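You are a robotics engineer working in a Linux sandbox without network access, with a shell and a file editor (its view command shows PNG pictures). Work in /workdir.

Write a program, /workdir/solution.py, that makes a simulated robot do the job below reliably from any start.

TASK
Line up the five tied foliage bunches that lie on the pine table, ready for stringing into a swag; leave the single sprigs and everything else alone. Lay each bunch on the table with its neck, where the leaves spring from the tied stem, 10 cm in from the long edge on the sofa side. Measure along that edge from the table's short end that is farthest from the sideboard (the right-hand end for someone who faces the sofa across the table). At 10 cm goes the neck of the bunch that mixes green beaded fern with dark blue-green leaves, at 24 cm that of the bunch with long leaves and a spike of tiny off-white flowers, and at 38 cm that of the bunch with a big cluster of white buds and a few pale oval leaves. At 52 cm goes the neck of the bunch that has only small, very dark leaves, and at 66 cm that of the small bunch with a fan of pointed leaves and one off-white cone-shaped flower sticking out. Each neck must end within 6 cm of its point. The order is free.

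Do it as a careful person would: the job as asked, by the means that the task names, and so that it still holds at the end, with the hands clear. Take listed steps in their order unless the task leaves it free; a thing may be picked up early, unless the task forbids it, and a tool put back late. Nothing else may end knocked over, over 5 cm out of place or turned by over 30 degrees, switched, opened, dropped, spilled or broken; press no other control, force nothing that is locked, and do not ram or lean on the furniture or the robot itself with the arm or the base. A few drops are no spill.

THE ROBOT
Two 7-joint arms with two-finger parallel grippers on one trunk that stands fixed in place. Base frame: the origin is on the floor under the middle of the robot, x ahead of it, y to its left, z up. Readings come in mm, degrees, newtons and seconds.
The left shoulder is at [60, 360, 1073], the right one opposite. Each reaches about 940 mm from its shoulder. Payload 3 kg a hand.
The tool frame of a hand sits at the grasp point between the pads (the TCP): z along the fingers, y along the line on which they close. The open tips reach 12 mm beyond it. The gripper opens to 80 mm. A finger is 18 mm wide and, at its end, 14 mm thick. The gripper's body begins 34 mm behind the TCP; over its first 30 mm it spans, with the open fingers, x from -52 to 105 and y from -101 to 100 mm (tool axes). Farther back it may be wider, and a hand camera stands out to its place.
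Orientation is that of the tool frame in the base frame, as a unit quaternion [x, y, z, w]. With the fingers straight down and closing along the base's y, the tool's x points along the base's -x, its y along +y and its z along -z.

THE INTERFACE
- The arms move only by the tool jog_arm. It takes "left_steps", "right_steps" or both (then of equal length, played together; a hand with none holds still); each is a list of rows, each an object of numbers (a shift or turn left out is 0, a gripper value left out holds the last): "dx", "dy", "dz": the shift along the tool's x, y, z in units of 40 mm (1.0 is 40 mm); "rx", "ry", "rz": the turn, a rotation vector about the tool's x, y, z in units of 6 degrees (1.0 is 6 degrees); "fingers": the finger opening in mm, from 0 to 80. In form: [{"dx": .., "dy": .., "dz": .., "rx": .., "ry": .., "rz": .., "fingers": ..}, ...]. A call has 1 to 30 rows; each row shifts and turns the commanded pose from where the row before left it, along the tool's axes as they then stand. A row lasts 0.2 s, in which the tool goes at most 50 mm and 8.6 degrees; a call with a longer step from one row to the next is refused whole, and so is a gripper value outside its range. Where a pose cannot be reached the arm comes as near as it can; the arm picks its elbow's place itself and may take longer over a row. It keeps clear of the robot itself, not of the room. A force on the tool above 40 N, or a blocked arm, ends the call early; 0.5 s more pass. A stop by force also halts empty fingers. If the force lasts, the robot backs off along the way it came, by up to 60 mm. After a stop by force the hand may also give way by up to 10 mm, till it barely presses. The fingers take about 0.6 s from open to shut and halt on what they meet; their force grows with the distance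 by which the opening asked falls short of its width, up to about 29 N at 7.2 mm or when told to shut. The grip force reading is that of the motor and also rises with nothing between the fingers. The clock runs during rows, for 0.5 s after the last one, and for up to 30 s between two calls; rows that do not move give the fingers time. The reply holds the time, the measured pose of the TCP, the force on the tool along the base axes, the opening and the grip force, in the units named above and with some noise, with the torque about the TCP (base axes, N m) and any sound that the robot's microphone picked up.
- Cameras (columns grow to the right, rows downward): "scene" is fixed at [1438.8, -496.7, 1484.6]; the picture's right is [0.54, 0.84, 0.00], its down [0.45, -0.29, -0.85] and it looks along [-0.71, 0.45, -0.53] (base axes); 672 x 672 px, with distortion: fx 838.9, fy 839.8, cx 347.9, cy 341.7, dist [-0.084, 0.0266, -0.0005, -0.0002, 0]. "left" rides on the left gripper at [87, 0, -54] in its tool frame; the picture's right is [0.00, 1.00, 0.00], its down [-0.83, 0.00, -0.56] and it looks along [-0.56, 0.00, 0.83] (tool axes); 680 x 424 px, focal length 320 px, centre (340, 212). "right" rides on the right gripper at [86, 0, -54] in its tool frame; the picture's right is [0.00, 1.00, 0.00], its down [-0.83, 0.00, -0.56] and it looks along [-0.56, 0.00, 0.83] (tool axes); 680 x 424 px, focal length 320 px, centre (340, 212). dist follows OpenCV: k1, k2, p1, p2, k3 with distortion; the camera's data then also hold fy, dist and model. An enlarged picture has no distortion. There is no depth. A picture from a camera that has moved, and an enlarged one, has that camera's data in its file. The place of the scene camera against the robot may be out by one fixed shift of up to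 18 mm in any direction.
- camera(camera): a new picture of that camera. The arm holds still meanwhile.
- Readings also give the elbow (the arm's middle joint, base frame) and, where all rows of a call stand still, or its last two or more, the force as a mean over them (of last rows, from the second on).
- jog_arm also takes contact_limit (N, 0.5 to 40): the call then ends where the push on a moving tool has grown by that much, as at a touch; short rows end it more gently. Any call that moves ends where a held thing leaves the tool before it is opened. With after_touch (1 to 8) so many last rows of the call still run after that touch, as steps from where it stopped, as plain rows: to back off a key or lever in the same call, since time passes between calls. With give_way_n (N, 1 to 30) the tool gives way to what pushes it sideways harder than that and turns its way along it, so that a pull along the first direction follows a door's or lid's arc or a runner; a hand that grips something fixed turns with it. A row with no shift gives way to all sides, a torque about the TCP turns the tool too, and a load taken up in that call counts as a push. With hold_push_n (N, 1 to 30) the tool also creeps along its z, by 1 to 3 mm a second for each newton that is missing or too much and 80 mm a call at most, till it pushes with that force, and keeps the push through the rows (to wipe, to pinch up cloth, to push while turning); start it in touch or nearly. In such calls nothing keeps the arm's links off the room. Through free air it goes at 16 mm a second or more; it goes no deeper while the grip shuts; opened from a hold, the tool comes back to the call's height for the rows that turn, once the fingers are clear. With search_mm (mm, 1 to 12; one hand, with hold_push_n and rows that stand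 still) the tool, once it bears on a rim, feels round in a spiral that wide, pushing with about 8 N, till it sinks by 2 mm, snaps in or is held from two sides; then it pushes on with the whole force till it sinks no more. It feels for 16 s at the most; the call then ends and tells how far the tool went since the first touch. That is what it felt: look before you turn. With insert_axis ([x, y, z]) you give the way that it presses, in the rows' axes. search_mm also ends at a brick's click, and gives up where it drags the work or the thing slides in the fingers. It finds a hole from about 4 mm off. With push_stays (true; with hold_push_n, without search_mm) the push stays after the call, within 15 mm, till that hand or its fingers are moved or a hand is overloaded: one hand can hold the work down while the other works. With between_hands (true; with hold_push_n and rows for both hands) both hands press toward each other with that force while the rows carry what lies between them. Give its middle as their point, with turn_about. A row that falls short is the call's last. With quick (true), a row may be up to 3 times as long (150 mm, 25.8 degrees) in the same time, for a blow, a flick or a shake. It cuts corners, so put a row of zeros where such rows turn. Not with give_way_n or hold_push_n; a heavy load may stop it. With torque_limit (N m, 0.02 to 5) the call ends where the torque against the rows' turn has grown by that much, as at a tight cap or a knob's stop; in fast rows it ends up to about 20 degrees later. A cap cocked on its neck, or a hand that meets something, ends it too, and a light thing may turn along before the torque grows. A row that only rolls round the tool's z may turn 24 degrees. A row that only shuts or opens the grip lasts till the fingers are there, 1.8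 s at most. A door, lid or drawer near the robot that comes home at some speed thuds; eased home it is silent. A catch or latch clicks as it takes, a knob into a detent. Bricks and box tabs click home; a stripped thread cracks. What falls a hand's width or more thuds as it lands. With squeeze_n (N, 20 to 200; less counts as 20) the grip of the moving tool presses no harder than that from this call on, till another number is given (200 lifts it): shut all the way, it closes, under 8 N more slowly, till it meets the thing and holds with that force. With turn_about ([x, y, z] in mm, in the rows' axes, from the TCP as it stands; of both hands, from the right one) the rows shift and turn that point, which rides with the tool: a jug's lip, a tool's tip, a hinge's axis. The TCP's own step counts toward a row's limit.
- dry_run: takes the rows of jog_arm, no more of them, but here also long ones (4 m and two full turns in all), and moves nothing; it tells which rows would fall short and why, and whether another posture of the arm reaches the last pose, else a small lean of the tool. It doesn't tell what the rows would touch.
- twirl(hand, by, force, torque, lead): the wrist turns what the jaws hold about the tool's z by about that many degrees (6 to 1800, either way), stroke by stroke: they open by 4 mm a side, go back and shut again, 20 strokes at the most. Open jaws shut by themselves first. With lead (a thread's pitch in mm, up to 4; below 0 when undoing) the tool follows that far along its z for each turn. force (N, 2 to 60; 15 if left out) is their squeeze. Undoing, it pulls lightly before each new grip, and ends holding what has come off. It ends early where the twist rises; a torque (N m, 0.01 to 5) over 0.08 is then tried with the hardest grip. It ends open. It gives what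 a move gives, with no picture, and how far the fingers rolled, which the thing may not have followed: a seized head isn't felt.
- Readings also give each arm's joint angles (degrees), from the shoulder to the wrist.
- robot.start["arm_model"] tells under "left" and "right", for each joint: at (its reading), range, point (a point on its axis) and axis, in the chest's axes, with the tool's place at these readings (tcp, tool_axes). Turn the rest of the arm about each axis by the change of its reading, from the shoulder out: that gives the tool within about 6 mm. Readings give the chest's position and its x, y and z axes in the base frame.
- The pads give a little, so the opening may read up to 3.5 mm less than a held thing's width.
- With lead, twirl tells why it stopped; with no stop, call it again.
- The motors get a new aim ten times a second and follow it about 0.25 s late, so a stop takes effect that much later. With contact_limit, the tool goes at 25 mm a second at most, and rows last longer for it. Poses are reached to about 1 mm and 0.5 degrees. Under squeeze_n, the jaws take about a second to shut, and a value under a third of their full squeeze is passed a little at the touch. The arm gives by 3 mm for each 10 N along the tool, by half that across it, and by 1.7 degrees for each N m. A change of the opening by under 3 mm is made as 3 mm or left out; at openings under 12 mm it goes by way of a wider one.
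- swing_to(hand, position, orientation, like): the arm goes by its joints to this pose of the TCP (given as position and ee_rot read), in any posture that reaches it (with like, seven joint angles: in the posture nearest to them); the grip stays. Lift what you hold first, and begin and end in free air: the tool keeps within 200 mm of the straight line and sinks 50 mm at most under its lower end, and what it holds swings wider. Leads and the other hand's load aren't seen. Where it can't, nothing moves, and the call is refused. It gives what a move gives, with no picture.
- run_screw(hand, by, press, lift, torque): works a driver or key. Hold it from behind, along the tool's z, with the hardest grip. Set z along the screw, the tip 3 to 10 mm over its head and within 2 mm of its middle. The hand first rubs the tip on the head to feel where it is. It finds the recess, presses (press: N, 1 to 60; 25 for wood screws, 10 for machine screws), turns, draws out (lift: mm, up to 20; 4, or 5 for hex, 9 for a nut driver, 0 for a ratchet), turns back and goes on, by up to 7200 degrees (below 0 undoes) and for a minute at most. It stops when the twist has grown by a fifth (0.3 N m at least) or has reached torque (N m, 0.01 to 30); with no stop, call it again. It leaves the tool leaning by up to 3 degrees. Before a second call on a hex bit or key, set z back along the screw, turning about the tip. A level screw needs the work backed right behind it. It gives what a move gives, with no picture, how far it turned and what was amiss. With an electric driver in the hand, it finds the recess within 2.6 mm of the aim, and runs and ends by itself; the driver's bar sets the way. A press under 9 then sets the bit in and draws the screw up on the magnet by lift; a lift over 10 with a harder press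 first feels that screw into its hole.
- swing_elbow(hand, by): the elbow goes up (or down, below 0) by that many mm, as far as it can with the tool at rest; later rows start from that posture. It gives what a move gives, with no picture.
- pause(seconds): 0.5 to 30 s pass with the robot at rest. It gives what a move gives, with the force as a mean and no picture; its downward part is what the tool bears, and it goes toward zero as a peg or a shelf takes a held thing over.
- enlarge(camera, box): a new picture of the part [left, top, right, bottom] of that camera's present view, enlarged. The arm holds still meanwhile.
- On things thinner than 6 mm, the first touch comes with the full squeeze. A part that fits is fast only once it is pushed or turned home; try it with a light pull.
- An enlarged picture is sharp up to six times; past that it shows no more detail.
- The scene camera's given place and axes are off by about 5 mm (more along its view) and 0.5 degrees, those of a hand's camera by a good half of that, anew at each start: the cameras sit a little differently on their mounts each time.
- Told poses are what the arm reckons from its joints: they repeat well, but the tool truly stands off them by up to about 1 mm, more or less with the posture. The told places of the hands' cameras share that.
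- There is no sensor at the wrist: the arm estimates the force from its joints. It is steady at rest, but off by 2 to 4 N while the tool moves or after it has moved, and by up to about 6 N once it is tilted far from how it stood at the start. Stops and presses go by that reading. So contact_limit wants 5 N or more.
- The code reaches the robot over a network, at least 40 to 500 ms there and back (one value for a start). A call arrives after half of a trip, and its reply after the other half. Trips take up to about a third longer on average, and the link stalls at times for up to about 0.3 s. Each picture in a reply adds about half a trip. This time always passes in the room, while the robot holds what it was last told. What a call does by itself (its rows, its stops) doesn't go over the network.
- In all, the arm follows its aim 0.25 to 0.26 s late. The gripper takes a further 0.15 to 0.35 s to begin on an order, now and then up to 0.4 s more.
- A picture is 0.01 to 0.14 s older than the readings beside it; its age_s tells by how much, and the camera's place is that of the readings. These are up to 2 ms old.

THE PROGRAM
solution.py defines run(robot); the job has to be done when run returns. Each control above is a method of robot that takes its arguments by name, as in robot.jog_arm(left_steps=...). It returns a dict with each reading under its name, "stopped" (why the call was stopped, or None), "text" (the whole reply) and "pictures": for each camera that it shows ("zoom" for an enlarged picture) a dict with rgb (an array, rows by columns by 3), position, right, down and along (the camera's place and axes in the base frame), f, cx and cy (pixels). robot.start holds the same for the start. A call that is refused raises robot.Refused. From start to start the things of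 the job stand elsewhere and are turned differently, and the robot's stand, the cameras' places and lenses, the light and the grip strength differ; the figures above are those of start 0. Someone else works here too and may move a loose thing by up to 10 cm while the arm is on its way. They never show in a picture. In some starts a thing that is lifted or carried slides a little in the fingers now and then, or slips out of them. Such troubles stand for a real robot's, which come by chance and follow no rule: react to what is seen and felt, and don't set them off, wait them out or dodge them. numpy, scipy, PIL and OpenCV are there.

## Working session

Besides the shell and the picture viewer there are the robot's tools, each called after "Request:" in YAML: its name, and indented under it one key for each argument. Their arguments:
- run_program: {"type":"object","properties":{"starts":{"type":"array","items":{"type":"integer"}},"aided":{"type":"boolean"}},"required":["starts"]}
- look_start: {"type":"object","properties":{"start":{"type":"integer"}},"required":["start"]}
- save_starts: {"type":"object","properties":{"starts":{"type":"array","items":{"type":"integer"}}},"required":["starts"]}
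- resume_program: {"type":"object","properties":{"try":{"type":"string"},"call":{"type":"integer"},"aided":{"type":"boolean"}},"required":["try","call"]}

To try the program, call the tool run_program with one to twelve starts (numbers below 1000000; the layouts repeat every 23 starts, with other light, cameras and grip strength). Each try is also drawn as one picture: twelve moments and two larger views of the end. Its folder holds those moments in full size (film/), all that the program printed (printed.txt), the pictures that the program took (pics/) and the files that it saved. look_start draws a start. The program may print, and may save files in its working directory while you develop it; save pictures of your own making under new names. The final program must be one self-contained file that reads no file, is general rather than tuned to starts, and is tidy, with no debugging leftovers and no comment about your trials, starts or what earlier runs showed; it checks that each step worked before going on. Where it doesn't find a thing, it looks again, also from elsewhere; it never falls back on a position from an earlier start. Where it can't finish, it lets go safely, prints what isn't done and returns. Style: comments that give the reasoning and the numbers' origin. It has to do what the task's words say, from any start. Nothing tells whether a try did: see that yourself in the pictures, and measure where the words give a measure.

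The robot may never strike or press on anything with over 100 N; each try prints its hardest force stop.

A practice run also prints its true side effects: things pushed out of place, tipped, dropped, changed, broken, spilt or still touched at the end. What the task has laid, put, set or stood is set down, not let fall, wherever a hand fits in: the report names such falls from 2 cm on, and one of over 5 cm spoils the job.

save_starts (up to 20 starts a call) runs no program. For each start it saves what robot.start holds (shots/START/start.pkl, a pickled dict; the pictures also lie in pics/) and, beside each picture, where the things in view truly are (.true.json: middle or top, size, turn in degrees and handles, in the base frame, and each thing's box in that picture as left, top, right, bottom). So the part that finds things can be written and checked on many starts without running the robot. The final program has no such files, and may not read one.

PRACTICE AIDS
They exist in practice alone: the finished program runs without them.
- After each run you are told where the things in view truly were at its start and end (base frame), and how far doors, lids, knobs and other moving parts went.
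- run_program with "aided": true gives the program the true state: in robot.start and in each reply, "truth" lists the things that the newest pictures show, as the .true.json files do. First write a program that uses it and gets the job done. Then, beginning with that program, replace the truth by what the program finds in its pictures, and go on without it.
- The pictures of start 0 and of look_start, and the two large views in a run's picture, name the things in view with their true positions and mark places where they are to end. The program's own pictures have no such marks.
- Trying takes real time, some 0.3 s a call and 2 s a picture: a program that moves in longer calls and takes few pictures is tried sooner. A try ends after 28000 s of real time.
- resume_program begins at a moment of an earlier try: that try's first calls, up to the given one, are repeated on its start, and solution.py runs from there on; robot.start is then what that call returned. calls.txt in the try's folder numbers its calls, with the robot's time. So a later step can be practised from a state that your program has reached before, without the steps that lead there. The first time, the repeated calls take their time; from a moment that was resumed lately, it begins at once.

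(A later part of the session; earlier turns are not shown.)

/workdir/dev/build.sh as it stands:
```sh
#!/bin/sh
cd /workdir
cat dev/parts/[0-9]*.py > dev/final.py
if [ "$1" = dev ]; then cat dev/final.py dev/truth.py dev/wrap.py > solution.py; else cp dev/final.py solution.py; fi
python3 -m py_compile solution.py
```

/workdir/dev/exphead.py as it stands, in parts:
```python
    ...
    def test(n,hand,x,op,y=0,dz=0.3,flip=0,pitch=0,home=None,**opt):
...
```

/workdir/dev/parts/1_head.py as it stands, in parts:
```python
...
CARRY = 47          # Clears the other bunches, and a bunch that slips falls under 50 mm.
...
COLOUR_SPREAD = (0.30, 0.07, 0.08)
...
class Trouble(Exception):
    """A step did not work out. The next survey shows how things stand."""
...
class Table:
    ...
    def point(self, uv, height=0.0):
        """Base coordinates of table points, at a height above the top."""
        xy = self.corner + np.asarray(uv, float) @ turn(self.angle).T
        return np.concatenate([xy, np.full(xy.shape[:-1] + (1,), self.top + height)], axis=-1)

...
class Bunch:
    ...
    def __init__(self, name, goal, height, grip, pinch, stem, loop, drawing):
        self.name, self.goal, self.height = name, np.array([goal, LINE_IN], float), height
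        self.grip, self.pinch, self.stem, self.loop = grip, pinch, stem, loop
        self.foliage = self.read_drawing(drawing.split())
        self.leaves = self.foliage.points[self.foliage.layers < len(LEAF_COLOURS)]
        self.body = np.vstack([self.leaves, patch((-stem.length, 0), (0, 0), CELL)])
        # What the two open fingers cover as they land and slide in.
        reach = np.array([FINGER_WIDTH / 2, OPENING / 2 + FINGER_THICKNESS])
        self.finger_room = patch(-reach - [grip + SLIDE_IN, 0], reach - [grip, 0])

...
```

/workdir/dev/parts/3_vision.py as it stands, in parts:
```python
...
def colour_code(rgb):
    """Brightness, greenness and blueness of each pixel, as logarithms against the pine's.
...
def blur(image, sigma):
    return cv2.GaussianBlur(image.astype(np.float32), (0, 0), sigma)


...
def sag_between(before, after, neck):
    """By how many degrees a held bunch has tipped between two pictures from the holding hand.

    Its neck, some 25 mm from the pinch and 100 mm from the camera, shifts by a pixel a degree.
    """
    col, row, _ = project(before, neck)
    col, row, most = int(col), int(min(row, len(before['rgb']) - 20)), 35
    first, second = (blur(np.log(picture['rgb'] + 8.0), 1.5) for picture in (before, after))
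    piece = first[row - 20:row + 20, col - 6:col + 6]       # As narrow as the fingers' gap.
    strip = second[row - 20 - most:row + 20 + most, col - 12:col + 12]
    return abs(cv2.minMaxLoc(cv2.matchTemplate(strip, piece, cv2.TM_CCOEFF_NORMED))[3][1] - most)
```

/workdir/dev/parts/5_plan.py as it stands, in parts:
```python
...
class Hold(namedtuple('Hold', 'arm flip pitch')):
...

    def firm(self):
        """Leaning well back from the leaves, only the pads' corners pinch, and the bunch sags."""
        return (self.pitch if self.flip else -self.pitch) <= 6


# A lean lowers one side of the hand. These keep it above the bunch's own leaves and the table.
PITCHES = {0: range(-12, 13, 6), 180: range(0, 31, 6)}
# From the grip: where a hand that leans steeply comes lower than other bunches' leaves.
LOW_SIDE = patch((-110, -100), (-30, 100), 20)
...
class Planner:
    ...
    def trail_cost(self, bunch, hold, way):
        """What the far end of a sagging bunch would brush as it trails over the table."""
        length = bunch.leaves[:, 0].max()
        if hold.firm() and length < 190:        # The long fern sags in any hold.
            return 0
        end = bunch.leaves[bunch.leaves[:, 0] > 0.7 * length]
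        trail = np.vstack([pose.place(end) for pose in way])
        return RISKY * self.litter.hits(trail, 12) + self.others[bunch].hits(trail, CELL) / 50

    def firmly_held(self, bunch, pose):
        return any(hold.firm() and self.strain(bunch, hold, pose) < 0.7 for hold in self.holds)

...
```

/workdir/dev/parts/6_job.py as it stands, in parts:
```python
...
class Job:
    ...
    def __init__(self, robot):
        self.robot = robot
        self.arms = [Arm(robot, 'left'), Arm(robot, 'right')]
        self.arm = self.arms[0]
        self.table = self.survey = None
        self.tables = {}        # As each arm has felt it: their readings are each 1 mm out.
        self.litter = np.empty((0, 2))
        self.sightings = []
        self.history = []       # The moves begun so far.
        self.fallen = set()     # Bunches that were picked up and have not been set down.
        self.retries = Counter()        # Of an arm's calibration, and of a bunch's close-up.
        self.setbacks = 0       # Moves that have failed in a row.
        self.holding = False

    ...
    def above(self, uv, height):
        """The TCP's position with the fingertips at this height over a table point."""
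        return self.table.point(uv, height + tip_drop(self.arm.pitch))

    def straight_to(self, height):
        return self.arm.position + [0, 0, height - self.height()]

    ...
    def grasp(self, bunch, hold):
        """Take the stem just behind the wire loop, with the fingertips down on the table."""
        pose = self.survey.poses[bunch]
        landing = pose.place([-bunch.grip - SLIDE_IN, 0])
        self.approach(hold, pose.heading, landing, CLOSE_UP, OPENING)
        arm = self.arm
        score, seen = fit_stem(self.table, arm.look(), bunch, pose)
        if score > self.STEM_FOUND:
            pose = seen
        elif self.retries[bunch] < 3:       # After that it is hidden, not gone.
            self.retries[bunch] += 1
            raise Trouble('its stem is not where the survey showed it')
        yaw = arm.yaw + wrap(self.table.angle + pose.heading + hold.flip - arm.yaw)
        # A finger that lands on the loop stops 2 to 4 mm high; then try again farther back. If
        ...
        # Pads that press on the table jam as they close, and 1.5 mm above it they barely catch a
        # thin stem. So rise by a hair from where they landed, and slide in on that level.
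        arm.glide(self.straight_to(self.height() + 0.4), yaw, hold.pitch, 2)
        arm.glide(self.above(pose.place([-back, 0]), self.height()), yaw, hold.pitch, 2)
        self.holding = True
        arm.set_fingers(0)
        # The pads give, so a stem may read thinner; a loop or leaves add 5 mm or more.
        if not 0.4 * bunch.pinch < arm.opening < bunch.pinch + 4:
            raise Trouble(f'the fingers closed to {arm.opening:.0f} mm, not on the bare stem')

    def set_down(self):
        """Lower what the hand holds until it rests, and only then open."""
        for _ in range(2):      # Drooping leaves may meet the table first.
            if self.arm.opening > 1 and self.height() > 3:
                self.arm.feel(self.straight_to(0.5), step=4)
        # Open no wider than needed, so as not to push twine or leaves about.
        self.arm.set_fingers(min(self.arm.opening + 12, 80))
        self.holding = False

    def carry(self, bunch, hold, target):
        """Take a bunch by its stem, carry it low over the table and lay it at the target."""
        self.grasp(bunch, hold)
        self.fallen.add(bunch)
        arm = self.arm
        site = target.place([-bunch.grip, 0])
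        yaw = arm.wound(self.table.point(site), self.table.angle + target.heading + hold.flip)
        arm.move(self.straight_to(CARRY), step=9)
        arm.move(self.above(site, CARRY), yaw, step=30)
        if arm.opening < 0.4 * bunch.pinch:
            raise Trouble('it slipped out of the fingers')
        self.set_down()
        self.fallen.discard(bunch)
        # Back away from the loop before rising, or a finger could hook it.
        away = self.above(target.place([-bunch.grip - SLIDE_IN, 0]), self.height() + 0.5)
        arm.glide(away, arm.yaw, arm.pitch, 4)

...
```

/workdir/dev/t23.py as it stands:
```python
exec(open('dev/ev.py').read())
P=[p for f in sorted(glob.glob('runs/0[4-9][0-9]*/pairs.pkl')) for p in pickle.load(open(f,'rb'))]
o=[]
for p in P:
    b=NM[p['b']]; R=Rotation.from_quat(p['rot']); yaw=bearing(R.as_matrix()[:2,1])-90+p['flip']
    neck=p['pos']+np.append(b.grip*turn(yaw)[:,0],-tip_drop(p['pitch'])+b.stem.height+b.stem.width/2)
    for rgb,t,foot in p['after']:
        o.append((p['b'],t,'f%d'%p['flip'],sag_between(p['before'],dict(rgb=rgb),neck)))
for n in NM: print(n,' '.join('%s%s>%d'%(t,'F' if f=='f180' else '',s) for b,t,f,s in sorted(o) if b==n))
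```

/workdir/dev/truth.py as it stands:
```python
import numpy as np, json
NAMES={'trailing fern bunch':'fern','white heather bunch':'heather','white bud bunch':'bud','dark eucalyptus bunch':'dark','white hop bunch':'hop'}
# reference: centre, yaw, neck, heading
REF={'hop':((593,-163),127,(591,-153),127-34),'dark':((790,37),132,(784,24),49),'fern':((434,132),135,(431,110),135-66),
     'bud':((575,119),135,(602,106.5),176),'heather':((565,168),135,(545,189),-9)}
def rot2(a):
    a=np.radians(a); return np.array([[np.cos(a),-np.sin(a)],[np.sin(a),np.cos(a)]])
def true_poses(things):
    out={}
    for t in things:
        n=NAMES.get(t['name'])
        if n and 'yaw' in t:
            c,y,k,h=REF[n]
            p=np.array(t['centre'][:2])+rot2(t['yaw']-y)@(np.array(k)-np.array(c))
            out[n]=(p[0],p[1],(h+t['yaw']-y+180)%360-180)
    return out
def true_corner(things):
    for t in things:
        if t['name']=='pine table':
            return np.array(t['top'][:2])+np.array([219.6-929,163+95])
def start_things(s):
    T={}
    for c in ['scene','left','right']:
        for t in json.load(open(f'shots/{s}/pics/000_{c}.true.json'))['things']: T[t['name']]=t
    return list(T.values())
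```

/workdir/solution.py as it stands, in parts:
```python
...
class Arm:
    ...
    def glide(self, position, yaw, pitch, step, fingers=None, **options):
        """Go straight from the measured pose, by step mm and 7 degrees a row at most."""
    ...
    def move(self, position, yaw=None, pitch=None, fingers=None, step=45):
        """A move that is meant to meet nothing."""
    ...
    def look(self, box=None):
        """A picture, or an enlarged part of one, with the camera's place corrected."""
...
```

```bash
cd /workdir && python3 - <<'E'
p='dev/parts/3_vision.py'; s=open(p).read()
s=s.replace('''    first, second = (blur(np.log(picture['rgb'] + 8.0), 1.5) for picture in (before, after))
''','''    first, second = (blur(colour_code(picture['rgb']) / COLOUR_SPREAD, 1.5)
                     for picture in (before, after))
''')
open(p,'w').write(s)

p='dev/parts/1_head.py'; s=open(p).read()
s=s.replace('''        self.body = np.vstack(''','''        self.length = self.leaves[:, 0].max()
        self.body = np.vstack(''')
open(p,'w').write(s)

p='dev/parts/5_plan.py'; s=open(p).read()
old=s[s.index("    def firm(self):"):s.index("\n\n# A lean lowers")]
s=s.replace(old,'''    def firm(self, bunch):
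        """Whether the bunch should hang level. Leaning well back from the leaves, only the pads'
        corners pinch the stem; and the fern, 195 mm long, has too much leverage for any hold."""
        return (self.pitch if self.flip else -self.pitch) <= 6 and bunch.length < 190
''')
old=s[s.index("        length = bunch.leaves[:, 0].max()"):s.index("        trail = np.vstack(")]
s=s.replace(old,'''        if hold.firm(bunch):
            return 0
        end = bunch.leaves[bunch.leaves[:, 0] > 0.7 * bunch.length]
''')
s=s.replace("any(hold.firm() and self.strain","any(hold.firm(bunch) and self.strain")
open(p,'w').write(s)

p='dev/parts/6_job.py'; s=open(p).read()
s=s.replace('''        self.retries = Counter()        # Of an arm's calibration, and of a bunch's close-up.
''','''        self.retries = Counter()        # Of an arm's calibration, and of a bunch's close-up.
        self.regrips = Counter()        # Of a bunch that sagged.
''')
s=s.replace('''        """Take the stem just behind the wire loop, with the fingertips down on the table."""
''','''        """Take the stem just behind the wire loop, with the fingertips down on the table.

        Returns the bunch's pose as the close-up has shown it.
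        """
''')
s=s.replace('''not on the bare stem')

''','''not on the bare stem')
        return pose

    def pick_up(self, bunch, hold):
        """Grasp and lift a bunch, and see that it hangs level where the plan counts on that."""
        pose = self.grasp(bunch, hold)
        neck = self.table.point(pose.neck, bunch.stem.height + bunch.stem.width / 2)
        before = self.arm.look()
        self.fallen.add(bunch)
        self.arm.move(self.straight_to(CARRY), step=9)
        # From about 13 degrees on, its far end would trail on the table. A new grip mostly helps.
        if (hold.firm(bunch) and self.regrips[bunch] < 2
                and sag_between(before, self.arm.look(), neck) > 10):
            self.regrips[bunch] += 1
            raise Trouble('it sags in the fingers')

''')
s=s.replace('''        self.grasp(bunch, hold)
        self.fallen.add(bunch)
        arm = self.arm
''','''        self.pick_up(bunch, hold)
        arm = self.arm
''').replace('''        arm.move(self.straight_to(CARRY), step=9)
        arm.move(self.above(site''','''        arm.move(self.above(site''')
open(p,'w').write(s)
E
python3 dev/t23.py; python3 dev/t18.py | cut -c1-150 | sed -n '2p;4p;13p;21p'; sh dev/build.sh; awk 'length>100' solution.py; diff dev/cand_041.py solution.py | grep -c '^[<>]'; sed -n '/    def grasp/,/    def sweep/p' dev/parts/6_job.py
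```

```text
fern 1>0 1>1 1F>1 3F>4 3F>4 12>4 19>11
heather 0>0 0>0 0>1 1>1 1>1 1>2
bud 25>0 25>0 25>1 25>1 26>1 28>0
dark 0>0 0>0 0>0 0>0 0>0 0>1 0F>0 0F>0 0F>0 1>0 1>0 1F>0
hop 1>0 1>0 1>0 1>0 1>0 1>1 1>1 2>0 23>25
1 ho:r bu:rSW bu:r6(380,100,80) fe:r(100,100,100)<tw195> he:r da:lF(340,300,135) da:r  3s
3 ho:r bu:rSW bu:r6 fe:r(100,100,100)<tw195> he:r da:lF24(340,380,45)<tw132> da:l(220,340,90) da:r-6  6s
12 ho:r da:r-12(520,100,100)<tw14> bu:rSW bu:r6 fe:r(100,100,100)<tw195> he:r  1s
20 ho:r bu:rSW bu:r6 fe:r(100,100,100)<tw226> he:r da:rF18(260,340,90)<tw175> da:r-6  4s
70
    def grasp(self, bunch, hold):
        """Take the stem just behind the wire loop, with the fingertips down on the table.

        Returns the bunch's pose as the close-up has shown it.
        """
        pose = self.survey.poses[bunch]
        landing = pose.place([-bunch.grip - SLIDE_IN, 0])
        self.approach(hold, pose.heading, landing, CLOSE_UP, OPENING)
        arm = self.arm
        score, seen = fit_stem(self.table, arm.look(), bunch, pose)
        if score > self.STEM_FOUND:
            pose = seen
        elif self.retries[bunch] < 3:       # After that it is hidden, not gone.
            self.retries[bunch] += 1
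            raise Trouble('its stem is not where the survey showed it')
        yaw = arm.yaw + wrap(self.table.angle + pose.heading + hold.flip - arm.yaw)
        # A finger that lands on the loop stops 2 to 4 mm high; then try again farther back. If
        # moves keep failing, the table's height may be what is wrong, so allow a little more.
        highest = 1.6 + 0.5 * min(self.setbacks, 3)
        for back in (bunch.grip, bunch.grip + SLIDE_IN):
            landing = pose.place([-back - SLIDE_IN, 0])
            arm.move(self.straight_to(CLOSE_UP))
            arm.move(self.above(landing, CLOSE_UP), yaw)
            # Aim well into the table: only a stop by touch takes the pressure off again.
            if not arm.feel(self.above(landing, 5), step=2):
                arm.feel(self.above(landing, -6), step=TOUCH_STEP)
            if self.height() < highest:
                break
        else:
            raise Trouble('the fingers landed on something')
        # Pads that press on the table jam as they close, and 1.5 mm above it they barely catch a
        # thin stem. So rise by a hair from where they landed, and slide in on that level.
        arm.glide(self.straight_to(self.height() + 0.4), yaw, hold.pitch, 2)
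        arm.glide(self.above(pose.place([-back, 0]), self.height()), yaw, hold.pitch, 2)
        self.holding = True
        arm.set_fingers(0)
        # The pads give, so a stem may read thinner; a loop or leaves add 5 mm or more.
        if not 0.4 * bunch.pinch < arm.opening < bunch.pinch + 4:
            raise Trouble(f'the fingers closed to {arm.opening:.0f} mm, not on the bare stem')
        return pose

    def pick_up(self, bunch, hold):
        """Grasp and lift a bunch, and see that it hangs level where the plan counts on that."""
        pose = self.grasp(bunch, hold)
        neck = self.table.point(pose.neck, bunch.stem.height + bunch.stem.width / 2)
        before = self.arm.look()
        self.fallen.add(bunch)
        self.arm.move(self.straight_to(CARRY), step=9)
        # From about 13 degrees on, its far end would trail on the table. A new grip mostly helps.
        if (hold.firm(bunch) and self.regrips[bunch] < 2
                and sag_between(before, self.arm.look(), neck) > 10):
            self.regrips[bunch] += 1
            raise Trouble('it sags in the fingers')

    def set_down(self):
        """Lower what the hand holds until it rests, and only then open."""
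        for _ in range(2):      # Drooping leaves may meet the table first.
            if self.arm.opening > 1 and self.height() > 3:
                self.arm.feel(self.straight_to(0.5), step=4)
        # Open no wider than needed, so as not to push twine or leaves about.
        self.arm.set_fingers(min(self.arm.opening + 12, 80))
        self.holding = False

    def carry(self, bunch, hold, target):
        """Take a bunch by its stem, carry it low over the table and lay it at the target."""
        self.pick_up(bunch, hold)
        arm = self.arm
        site = target.place([-bunch.grip, 0])
        yaw = arm.wound(self.table.point(site), self.table.angle + target.heading + hold.flip)
        arm.move(self.above(site, CARRY), yaw, step=30)
        if arm.opening < 0.4 * bunch.pinch:
            raise Trouble('it slipped out of the fingers')
        self.set_down()
        self.fallen.discard(bunch)
        # Back away from the loop before rising, or a finger could hook it.
        away = self.above(target.place([-bunch.grip - SLIDE_IN, 0]), self.height() + 0.5)
        arm.glide(away, arm.yaw, arm.pitch, 4)

    def sweep(self, bunch, hold, start, end):
```

```bash
cd /workdir && cp solution.py dev/cand_046.py && cat > dev/inject2.py <<'E'


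_sf=Arm.set_fingers; _n=[0]
def _set_fingers(a,o):
    if o==0 and _n[0]<1: _n[0]+=1; a.glide(a.position+[0,0,1.7],a.yaw,a.pitch,2)
    _sf(a,o)
Arm.set_fingers=_set_fingers
_sb=sag_between
def sag_between(*a):
    s=_sb(*a); print('   sag',s); return s
E
sh dev/build.sh dev; cat dev/inject2.py >> solution.py
```

```text
(no output)
```

Request:
run_program:
  starts: [3014,2018]
  aided: true

```text
start 3014: the program ran to its end; ended at 421 s after 274 calls; force stops 0; side effects: none; picture: runs/046_start3014/film.png
truly, at the start (base frame, mm): white hop bunch middle [584.0, -146.0, 725.0], turned 163.0 degrees; pine table top [964.0, -130.0, 720.0], turned 135.0 degrees; dark eucalyptus bunch middle [794.0, 43.0, 734.0], turned 60.0 degrees; white bud bunch middle [610.0, 84.0, 729.0], turned 135.0 degrees; trailing fern bunch middle [469.0, 97.0, 724.0], turned 135.0 degrees; white heather bunch middle [601.0, 133.0, 727.0], turned 135.0 degrees; dark eucalyptus spray of the trailing fern bunch middle [474.0, 173.0, 732.0], turned to 1.3 degrees (shut 0.0, open 30.0); bead fern spray of the trailing fern bunch middle [509.0, 165.0, 728.0], turned to -0.4 degrees (shut 0.0, open 30.0); main spray of the trailing fern bunch middle [528.0, 175.0, 724.0], turned to 1.3 degrees (shut 0.0, open 30.0); main spray of the white bud bunch middle [518.0, 100.0, 731.0], turned to 3.7 degrees (shut 0.0, open 30.0); sage leaf spray of the white bud bunch middle [574.0, 116.0, 736.0], turned to 0.4 degrees (shut 0.0, open 30.0); white bud spray of the white bud bunch middle [563.0, 67.0, 738.0], turned to -4.8 degrees (shut 0.0, open 30.0); leaf rosette of the white heather bunch middle [614.0, 124.0, 730.0], turned to -0.8 degrees (shut 0.0, open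 30.0); willow leaf spray of the white hop bunch middle [564.0, -90.0, 730.0], turned to -0.3 degrees (shut 0.0, open 30.0); main spray of the white hop bunch middle [571.0, -91.0, 725.0], turned to 0.6 degrees (shut 0.0, open 30.0); white hop spray of the white hop bunch middle [505.0, -101.0, 732.0], turned to -0.5 degrees (shut 0.0, open 30.0)
truly, at the end (base frame, mm): white hop bunch middle [791.0, -280.0, 725.0], turned 82.0 degrees; pine table top [964.0, -130.0, 720.0], turned 135.0 degrees; dark eucalyptus bunch middle [704.0, -160.0, 734.0], turned 125.0 degrees; white bud bunch middle [615.0, -19.0, 727.0], turned 32.0 degrees; trailing fern bunch middle [406.0, 145.0, 724.0], turned 120.0 degrees; white heather bunch middle [527.0, 34.0, 727.0], turned -160.0 degrees; white bud spray of the white bud bunch middle [610.0, 29.0, 741.0], turned to -4.1 degrees (shut 0.0, open 30.0); sage leaf spray of the white bud bunch middle [654.0, 7.0, 732.0], turned to -1.2 degrees (shut 0.0, open 30.0); short piece of twine middle [585.0, -76.0, 721.0]; leaf rosette of the white heather bunch middle [540.0, 42.0, 730.0], turned to -1.1 degrees (shut 0.0, open 30.0); main spray of the white bud bunch middle [652.0, 66.0, 731.0], turned to 1.3 degrees (shut 0.0, open 30.0); main spray of the white heather bunch middle [601.0, 95.0, 729.0], turned to -0.3 degrees (shut 0.0, open 30.0); dark eucalyptus spray of the dark eucalyptus bunch middle [742.0, -135.0, 736.0], turned to -2.0 degrees (shut 0.0, open 30.0); willow leaf spray of the white heather bunch middle [564.0, 110.0, 728.0], turned to -0.2 degrees (shut 0.0, open 30.0); main spray of the dark eucalyptus bunch middle [767.0, -114.0, 729.0], turned to -0.0 degrees (shut 0.0, open 30.0); twine offcut middle [851.0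, -62.0, 721.0]
truly, parts that move: dark eucalyptus spray of the trailing fern bunch turns from 0 (shut) to 30 (open) degrees: 1.3 at the start, -5.3 to 1.4 on the way, 1.4 at the end; bead fern spray of the trailing fern bunch turns from 0 (shut) to 30 (open) degrees: -0.4 at the start, -2.7 to -0.3 on the way, -0.3 at the end; main spray of the trailing fern bunch turns from 0 (shut) to 30 (open) degrees: 1.3 at the start, -0.9 to 1.5 on the way, 1.5 at the end; main spray of the white bud bunch turns from 0 (shut) to 30 (open) degrees: 3.7 at the start, -1 to 3.7 on the way, 1.3 at the end; sage leaf spray of the white bud bunch turns from 0 (shut) to 30 (open) degrees: 0.4 at the start, -1.3 to 1 on the way, -1.2 at the end; white bud spray of the white bud bunch turns from 0 (shut) to 30 (open) degrees: -4.8 at the start, -4.8 to -3.6 on the way, -4.1 at the end; leaf rosette of the white heather bunch turns from 0 (shut) to 30 (open) degrees: -0.8 at the start, -2.3 to -0.8 on the way, -1.1 at the end; willow leaf spray of the white hop bunch turns from 0 (shut) to 30 (open) degrees: -0.3 at the start, -2.2 to 0.2 on the way, 0.2 at the end
   cal right [ 3.3 -3.5] 714.4 720.2 [256. 121.] -44.9
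Carry: cone flower bunch, right arm
   fit 0.91 (-2.0 4.0 0) (-1.5 -0.5 -2) f0 p0 h1.9 w4.4
   sag 0
   tilt/foot 1/45 5/43
Sweep: white bud bunch, right arm
Carry: white bud bunch, right arm
   fit 0.87 (2.8 3.0 0) (-4.1 -1.5 -2) f0 p6 h1.1 w3.9
   sag 0
   tilt/foot 24/29 24/30
Carry: fern bunch, right arm
   fit 0.85 (-7.8 4.6 0) (-2.7 0.1 2) f0 p0 h0.2 w3.6
   tilt/foot 1/46 1/45
Carry: flower spike bunch, right arm
   fit 0.84 (-4.7 -2.6 -1) (-2.1 -0.3 -1) f0 p0 h0.2 w8.1
   sag 0
   tilt/foot 1/46
  That did not work: stopped in row 8 (right hand): the held thing left the tool; the commanded pose is now the measured one
Carry: flower spike bunch, right arm
   fit 0.73 (-5.9 4.3 -2) (-4.3 -0.1 0) f0 p-6 h0.1 w8.6
   sag 0
   tilt/foot 3/45 3/46
   cal left [-1.3  1.5] 720.2 720.8 [256. 121.] -44.9
Carry: dark leaf bunch, left arm
   fit 0.80 (-2.4 -1.0 0) (-0.5 -0.2 3) f0 p-6 h0.4 w5.2
   sag 1
   tilt/foot 0/47
  That did not work: stopped in row 6 (left hand): the held thing left the tool; the commanded pose is now the measured one
Sweep: dark leaf bunch, left arm
Carry: dark leaf bunch, right arm
   fit 0.89 (-2.1 0.8 0) (-2.3 1.9 6) f0 p0 h0.2 w5.2
   sag 0
   tilt/foot 0/47 0/46
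Done: the neck of the fern bunch is 6 mm from its point
Done: the neck of the flower spike bunch is 4 mm from its point
Done: the neck of the white bud bunch is 30 mm from its point
Done: the neck of the dark leaf bunch is 0 mm from its point
Done: the neck of the cone flower bunch is 0 mm from its point

start 2018: the program ran to its end; ended at 286 s after 206 calls; force stops 0; side effects: none; picture: runs/046_start2018/film.png
truly, at the start (base frame, mm): white hop bunch middle [604.0, -194.0, 725.0], turned 135.0 degrees; pine table top [964.0, -130.0, 720.0], turned 135.0 degrees; dark eucalyptus bunch middle [767.0, -6.0, 734.0], turned 120.0 degrees; white bud bunch middle [610.0, 84.0, 729.0], turned 136.0 degrees; trailing fern bunch middle [424.0, 184.0, 724.0], turned 132.0 degrees; white heather bunch middle [601.0, 133.0, 727.0], turned 135.0 degrees; white hop spray of the white hop bunch middle [555.0, -118.0, 732.0], turned to -1.0 degrees (shut 0.0, open 30.0); main spray of the trailing fern bunch middle [487.0, 259.0, 724.0], turned to 1.2 degrees (shut 0.0, open 30.0); bead fern spray of the trailing fern bunch middle [468.0, 250.0, 728.0], turned to -0.4 degrees (shut 0.0, open 30.0); willow leaf spray of the white hop bunch middle [613.0, -136.0, 730.0], turned to -0.0 degrees (shut 0.0, open 30.0); sage leaf spray of the white bud bunch middle [574.0, 116.0, 736.0], turned to -0.3 degrees (shut 0.0, open 30.0); main spray of the white hop bunch middle [618.0, -140.0, 724.0], turned to 0.4 degrees (shut 0.0, open 30.0); dark eucalyptus spray of the trailing fern bunch middle [433.0, 259.0, 732.0], turned to 1.2 degrees (shut 0.0, open 30.0); leaf rosette of the white heather bunch middle [614.0, 124.0, 730.0], turned to -0.8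 degrees (shut 0.0, open 30.0); main spray of the white bud bunch middle [518.0, 99.0, 729.0], turned to 1.7 degrees (shut 0.0, open 30.0); short piece of twine middle [583.0, -73.0, 721.0]
truly, at the end (base frame, mm): white hop bunch middle [785.0, -282.0, 725.0], turned 82.0 degrees; pine table top [964.0, -130.0, 720.0], turned 135.0 degrees; dark eucalyptus bunch middle [700.0, -159.0, 734.0], turned 125.0 degrees; white bud bunch middle [618.0, -59.0, 727.0], turned 8.0 degrees; trailing fern bunch middle [402.0, 140.0, 724.0], turned 119.0 degrees; white heather bunch middle [524.0, 28.0, 727.0], turned -171.0 degrees; white bud spray of the white bud bunch middle [634.0, -13.0, 740.0], turned to -4.5 degrees (shut 0.0, open 30.0); sage leaf spray of the white bud bunch middle [665.0, -50.0, 733.0], turned to -0.7 degrees (shut 0.0, open 30.0); main spray of the white bud bunch middle [686.0, 5.0, 731.0], turned to 1.4 degrees (shut 0.0, open 30.0); short piece of twine middle [581.0, -73.0, 721.0]; leaf rosette of the white heather bunch middle [538.0, 33.0, 730.0], turned to -1.2 degrees (shut 0.0, open 30.0); main spray of the white heather bunch middle [608.0, 73.0, 729.0], turned to -0.3 degrees (shut 0.0, open 30.0); willow leaf spray of the white heather bunch middle [575.0, 95.0, 728.0], turned to -0.2 degrees (shut 0.0, open 30.0); dark eucalyptus spray of the dark eucalyptus bunch middle [738.0, -135.0, 736.0], turned to -2.0 degrees (shut 0.0, open 30.0); main spray of the dark eucalyptus bunch middle [763.0, -114.0, 729.0], turned to 0.0 degrees (shut 0.0, open 30.0); twine offcut middle [851.0, -67.0, 721.0]
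truly, parts that move: white hop spray of the white hop bunch turns from 0 (shut) to 30 (open) degrees: -1 at the start, -2.3 to -1 on the way, -1.2 at the end; main spray of the trailing fern bunch turns from 0 (shut) to 30 (open) degrees: 1.2 at the start, -0.9 to 1.7 on the way, 1.3 at the end; bead fern spray of the trailing fern bunch turns from 0 (shut) to 30 (open) degrees: -0.4 at the start, -2.7 to -0.1 on the way, -0.4 at the end; willow leaf spray of the white hop bunch turns from 0 (shut) to 30 (open) degrees: -0 at the start, -2.1 to 0.1 on the way, -0.2 at the end; sage leaf spray of the white bud bunch turns from 0 (shut) to 30 (open) degrees: -0.3 at the start, -0.8 to 0.1 on the way, -0.7 at the end; main spray of the white hop bunch turns from 0 (shut) to 30 (open) degrees: 0.4 at the start, -1.1 to 0.4 on the way, 0.1 at the end; dark eucalyptus spray of the trailing fern bunch turns from 0 (shut) to 30 (open) degrees: 1.2 at the start, -5.4 to 1.3 on the way, 1.3 at the end; leaf rosette of the white heather bunch turns from 0 (shut) to 30 (open) degrees: -0.8 at the start, -1.6 to -0.8 on the way, -1.2 at the end
   cal left [-0.6 -0.7] 722.8 720.0 [253. 122.] -44.8
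Carry: fern bunch, left arm
   fit 0.69 (-4.3 9.3 -1) (3.7 -0.7 1) f180 p0 h2.6 w4.6
   tilt/foot 1/43 1/44
   cal right [0.  3.9] 720.0 720.6 [253. 122.] -44.8
Carry: cone flower bunch, right arm
   fit 0.79 (3.6 -3.6 0) (1.7 -0.7 -2) f0 p0 h0.2 w4.6
   sag 1
   tilt/foot 2/46 1/48
Carry: dark leaf bunch, right arm
   fit 0.61 (1.0 3.9 -1) (-0.9 -0.4 4) f0 p0 h-0.2 w5.5
   sag 0
   tilt/foot 1/47 0/46
Sweep: white bud bunch, right arm
Carry: white bud bunch, right arm
   fit 0.65 (-4.2 1.7 0) (1.8 -5.1 -5) f0 p6 h1.6 w4.5
   sag 0
   tilt/foot 23/28 23/28
Carry: flower spike bunch, right arm
   fit 0.71 (0.5 2.7 -1) (-1.0 -0.0 1) f0 p0 h0.1 w8.4
   sag 2
   tilt/foot 1/46 1/48
Done: the neck of the fern bunch is 7 mm from its point
Done: the neck of the flower spike bunch is 3 mm from its point
Done: the neck of the white bud bunch is 5 mm from its point
Done: the neck of the dark leaf bunch is 8 mm from its point
Done: the neck of the cone flower bunch is 13 mm from its point
```

```bash
cd /workdir && cat dev/build.sh && sh dev/build.sh && diff solution.py dev/cand_046.py && echo same; wc solution.py; grep -n "truth\|pickle\|open(" solution.py; awk 'length>100' solution.py | head; cat dev/ver.py; cat dev/inject2.py
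```

```text
#!/bin/sh
cd /workdir
cat dev/parts/[0-9]*.py > dev/final.py
if [ "$1" = dev ]; then cat dev/final.py dev/truth.py dev/wrap.py > solution.py; else cp dev/final.py solution.py; fi
python3 -m py_compile solution.py
same
 1312  7736 66852 solution.py
import sys; exec(open('dev/truth.py').read())
G={'hop':660,'dark':520,'bud':380,'fern':100,'heather':240}
INV={v:k for k,v in NAMES.items()}
def ver(s,top,*ends):
    "ends: hop, dark, bud, fern, heather as (x,y,yaw)"
    c=np.array(top)+[-709.4,258]
    P=true_poses([dict(name=INV[n],centre=e[:2],yaw=e[2]) for n,e in zip(G,ends)])
    print(s,*['%s %.0f'%(n,np.linalg.norm(np.array(P[n][:2])-(c+rot2(-45)@[G[n],100]))) for n in G])


_sf=Arm.set_fingers; _n=[0]
def _set_fingers(a,o):
    if o==0 and _n[0]<1: _n[0]+=1; a.glide(a.position+[0,0,1.7],a.yaw,a.pitch,2)
    _sf(a,o)
Arm.set_fingers=_set_fingers
_sb=sag_between
def sag_between(*a):
    s=_sb(*a); print('   sag',s); return s
```

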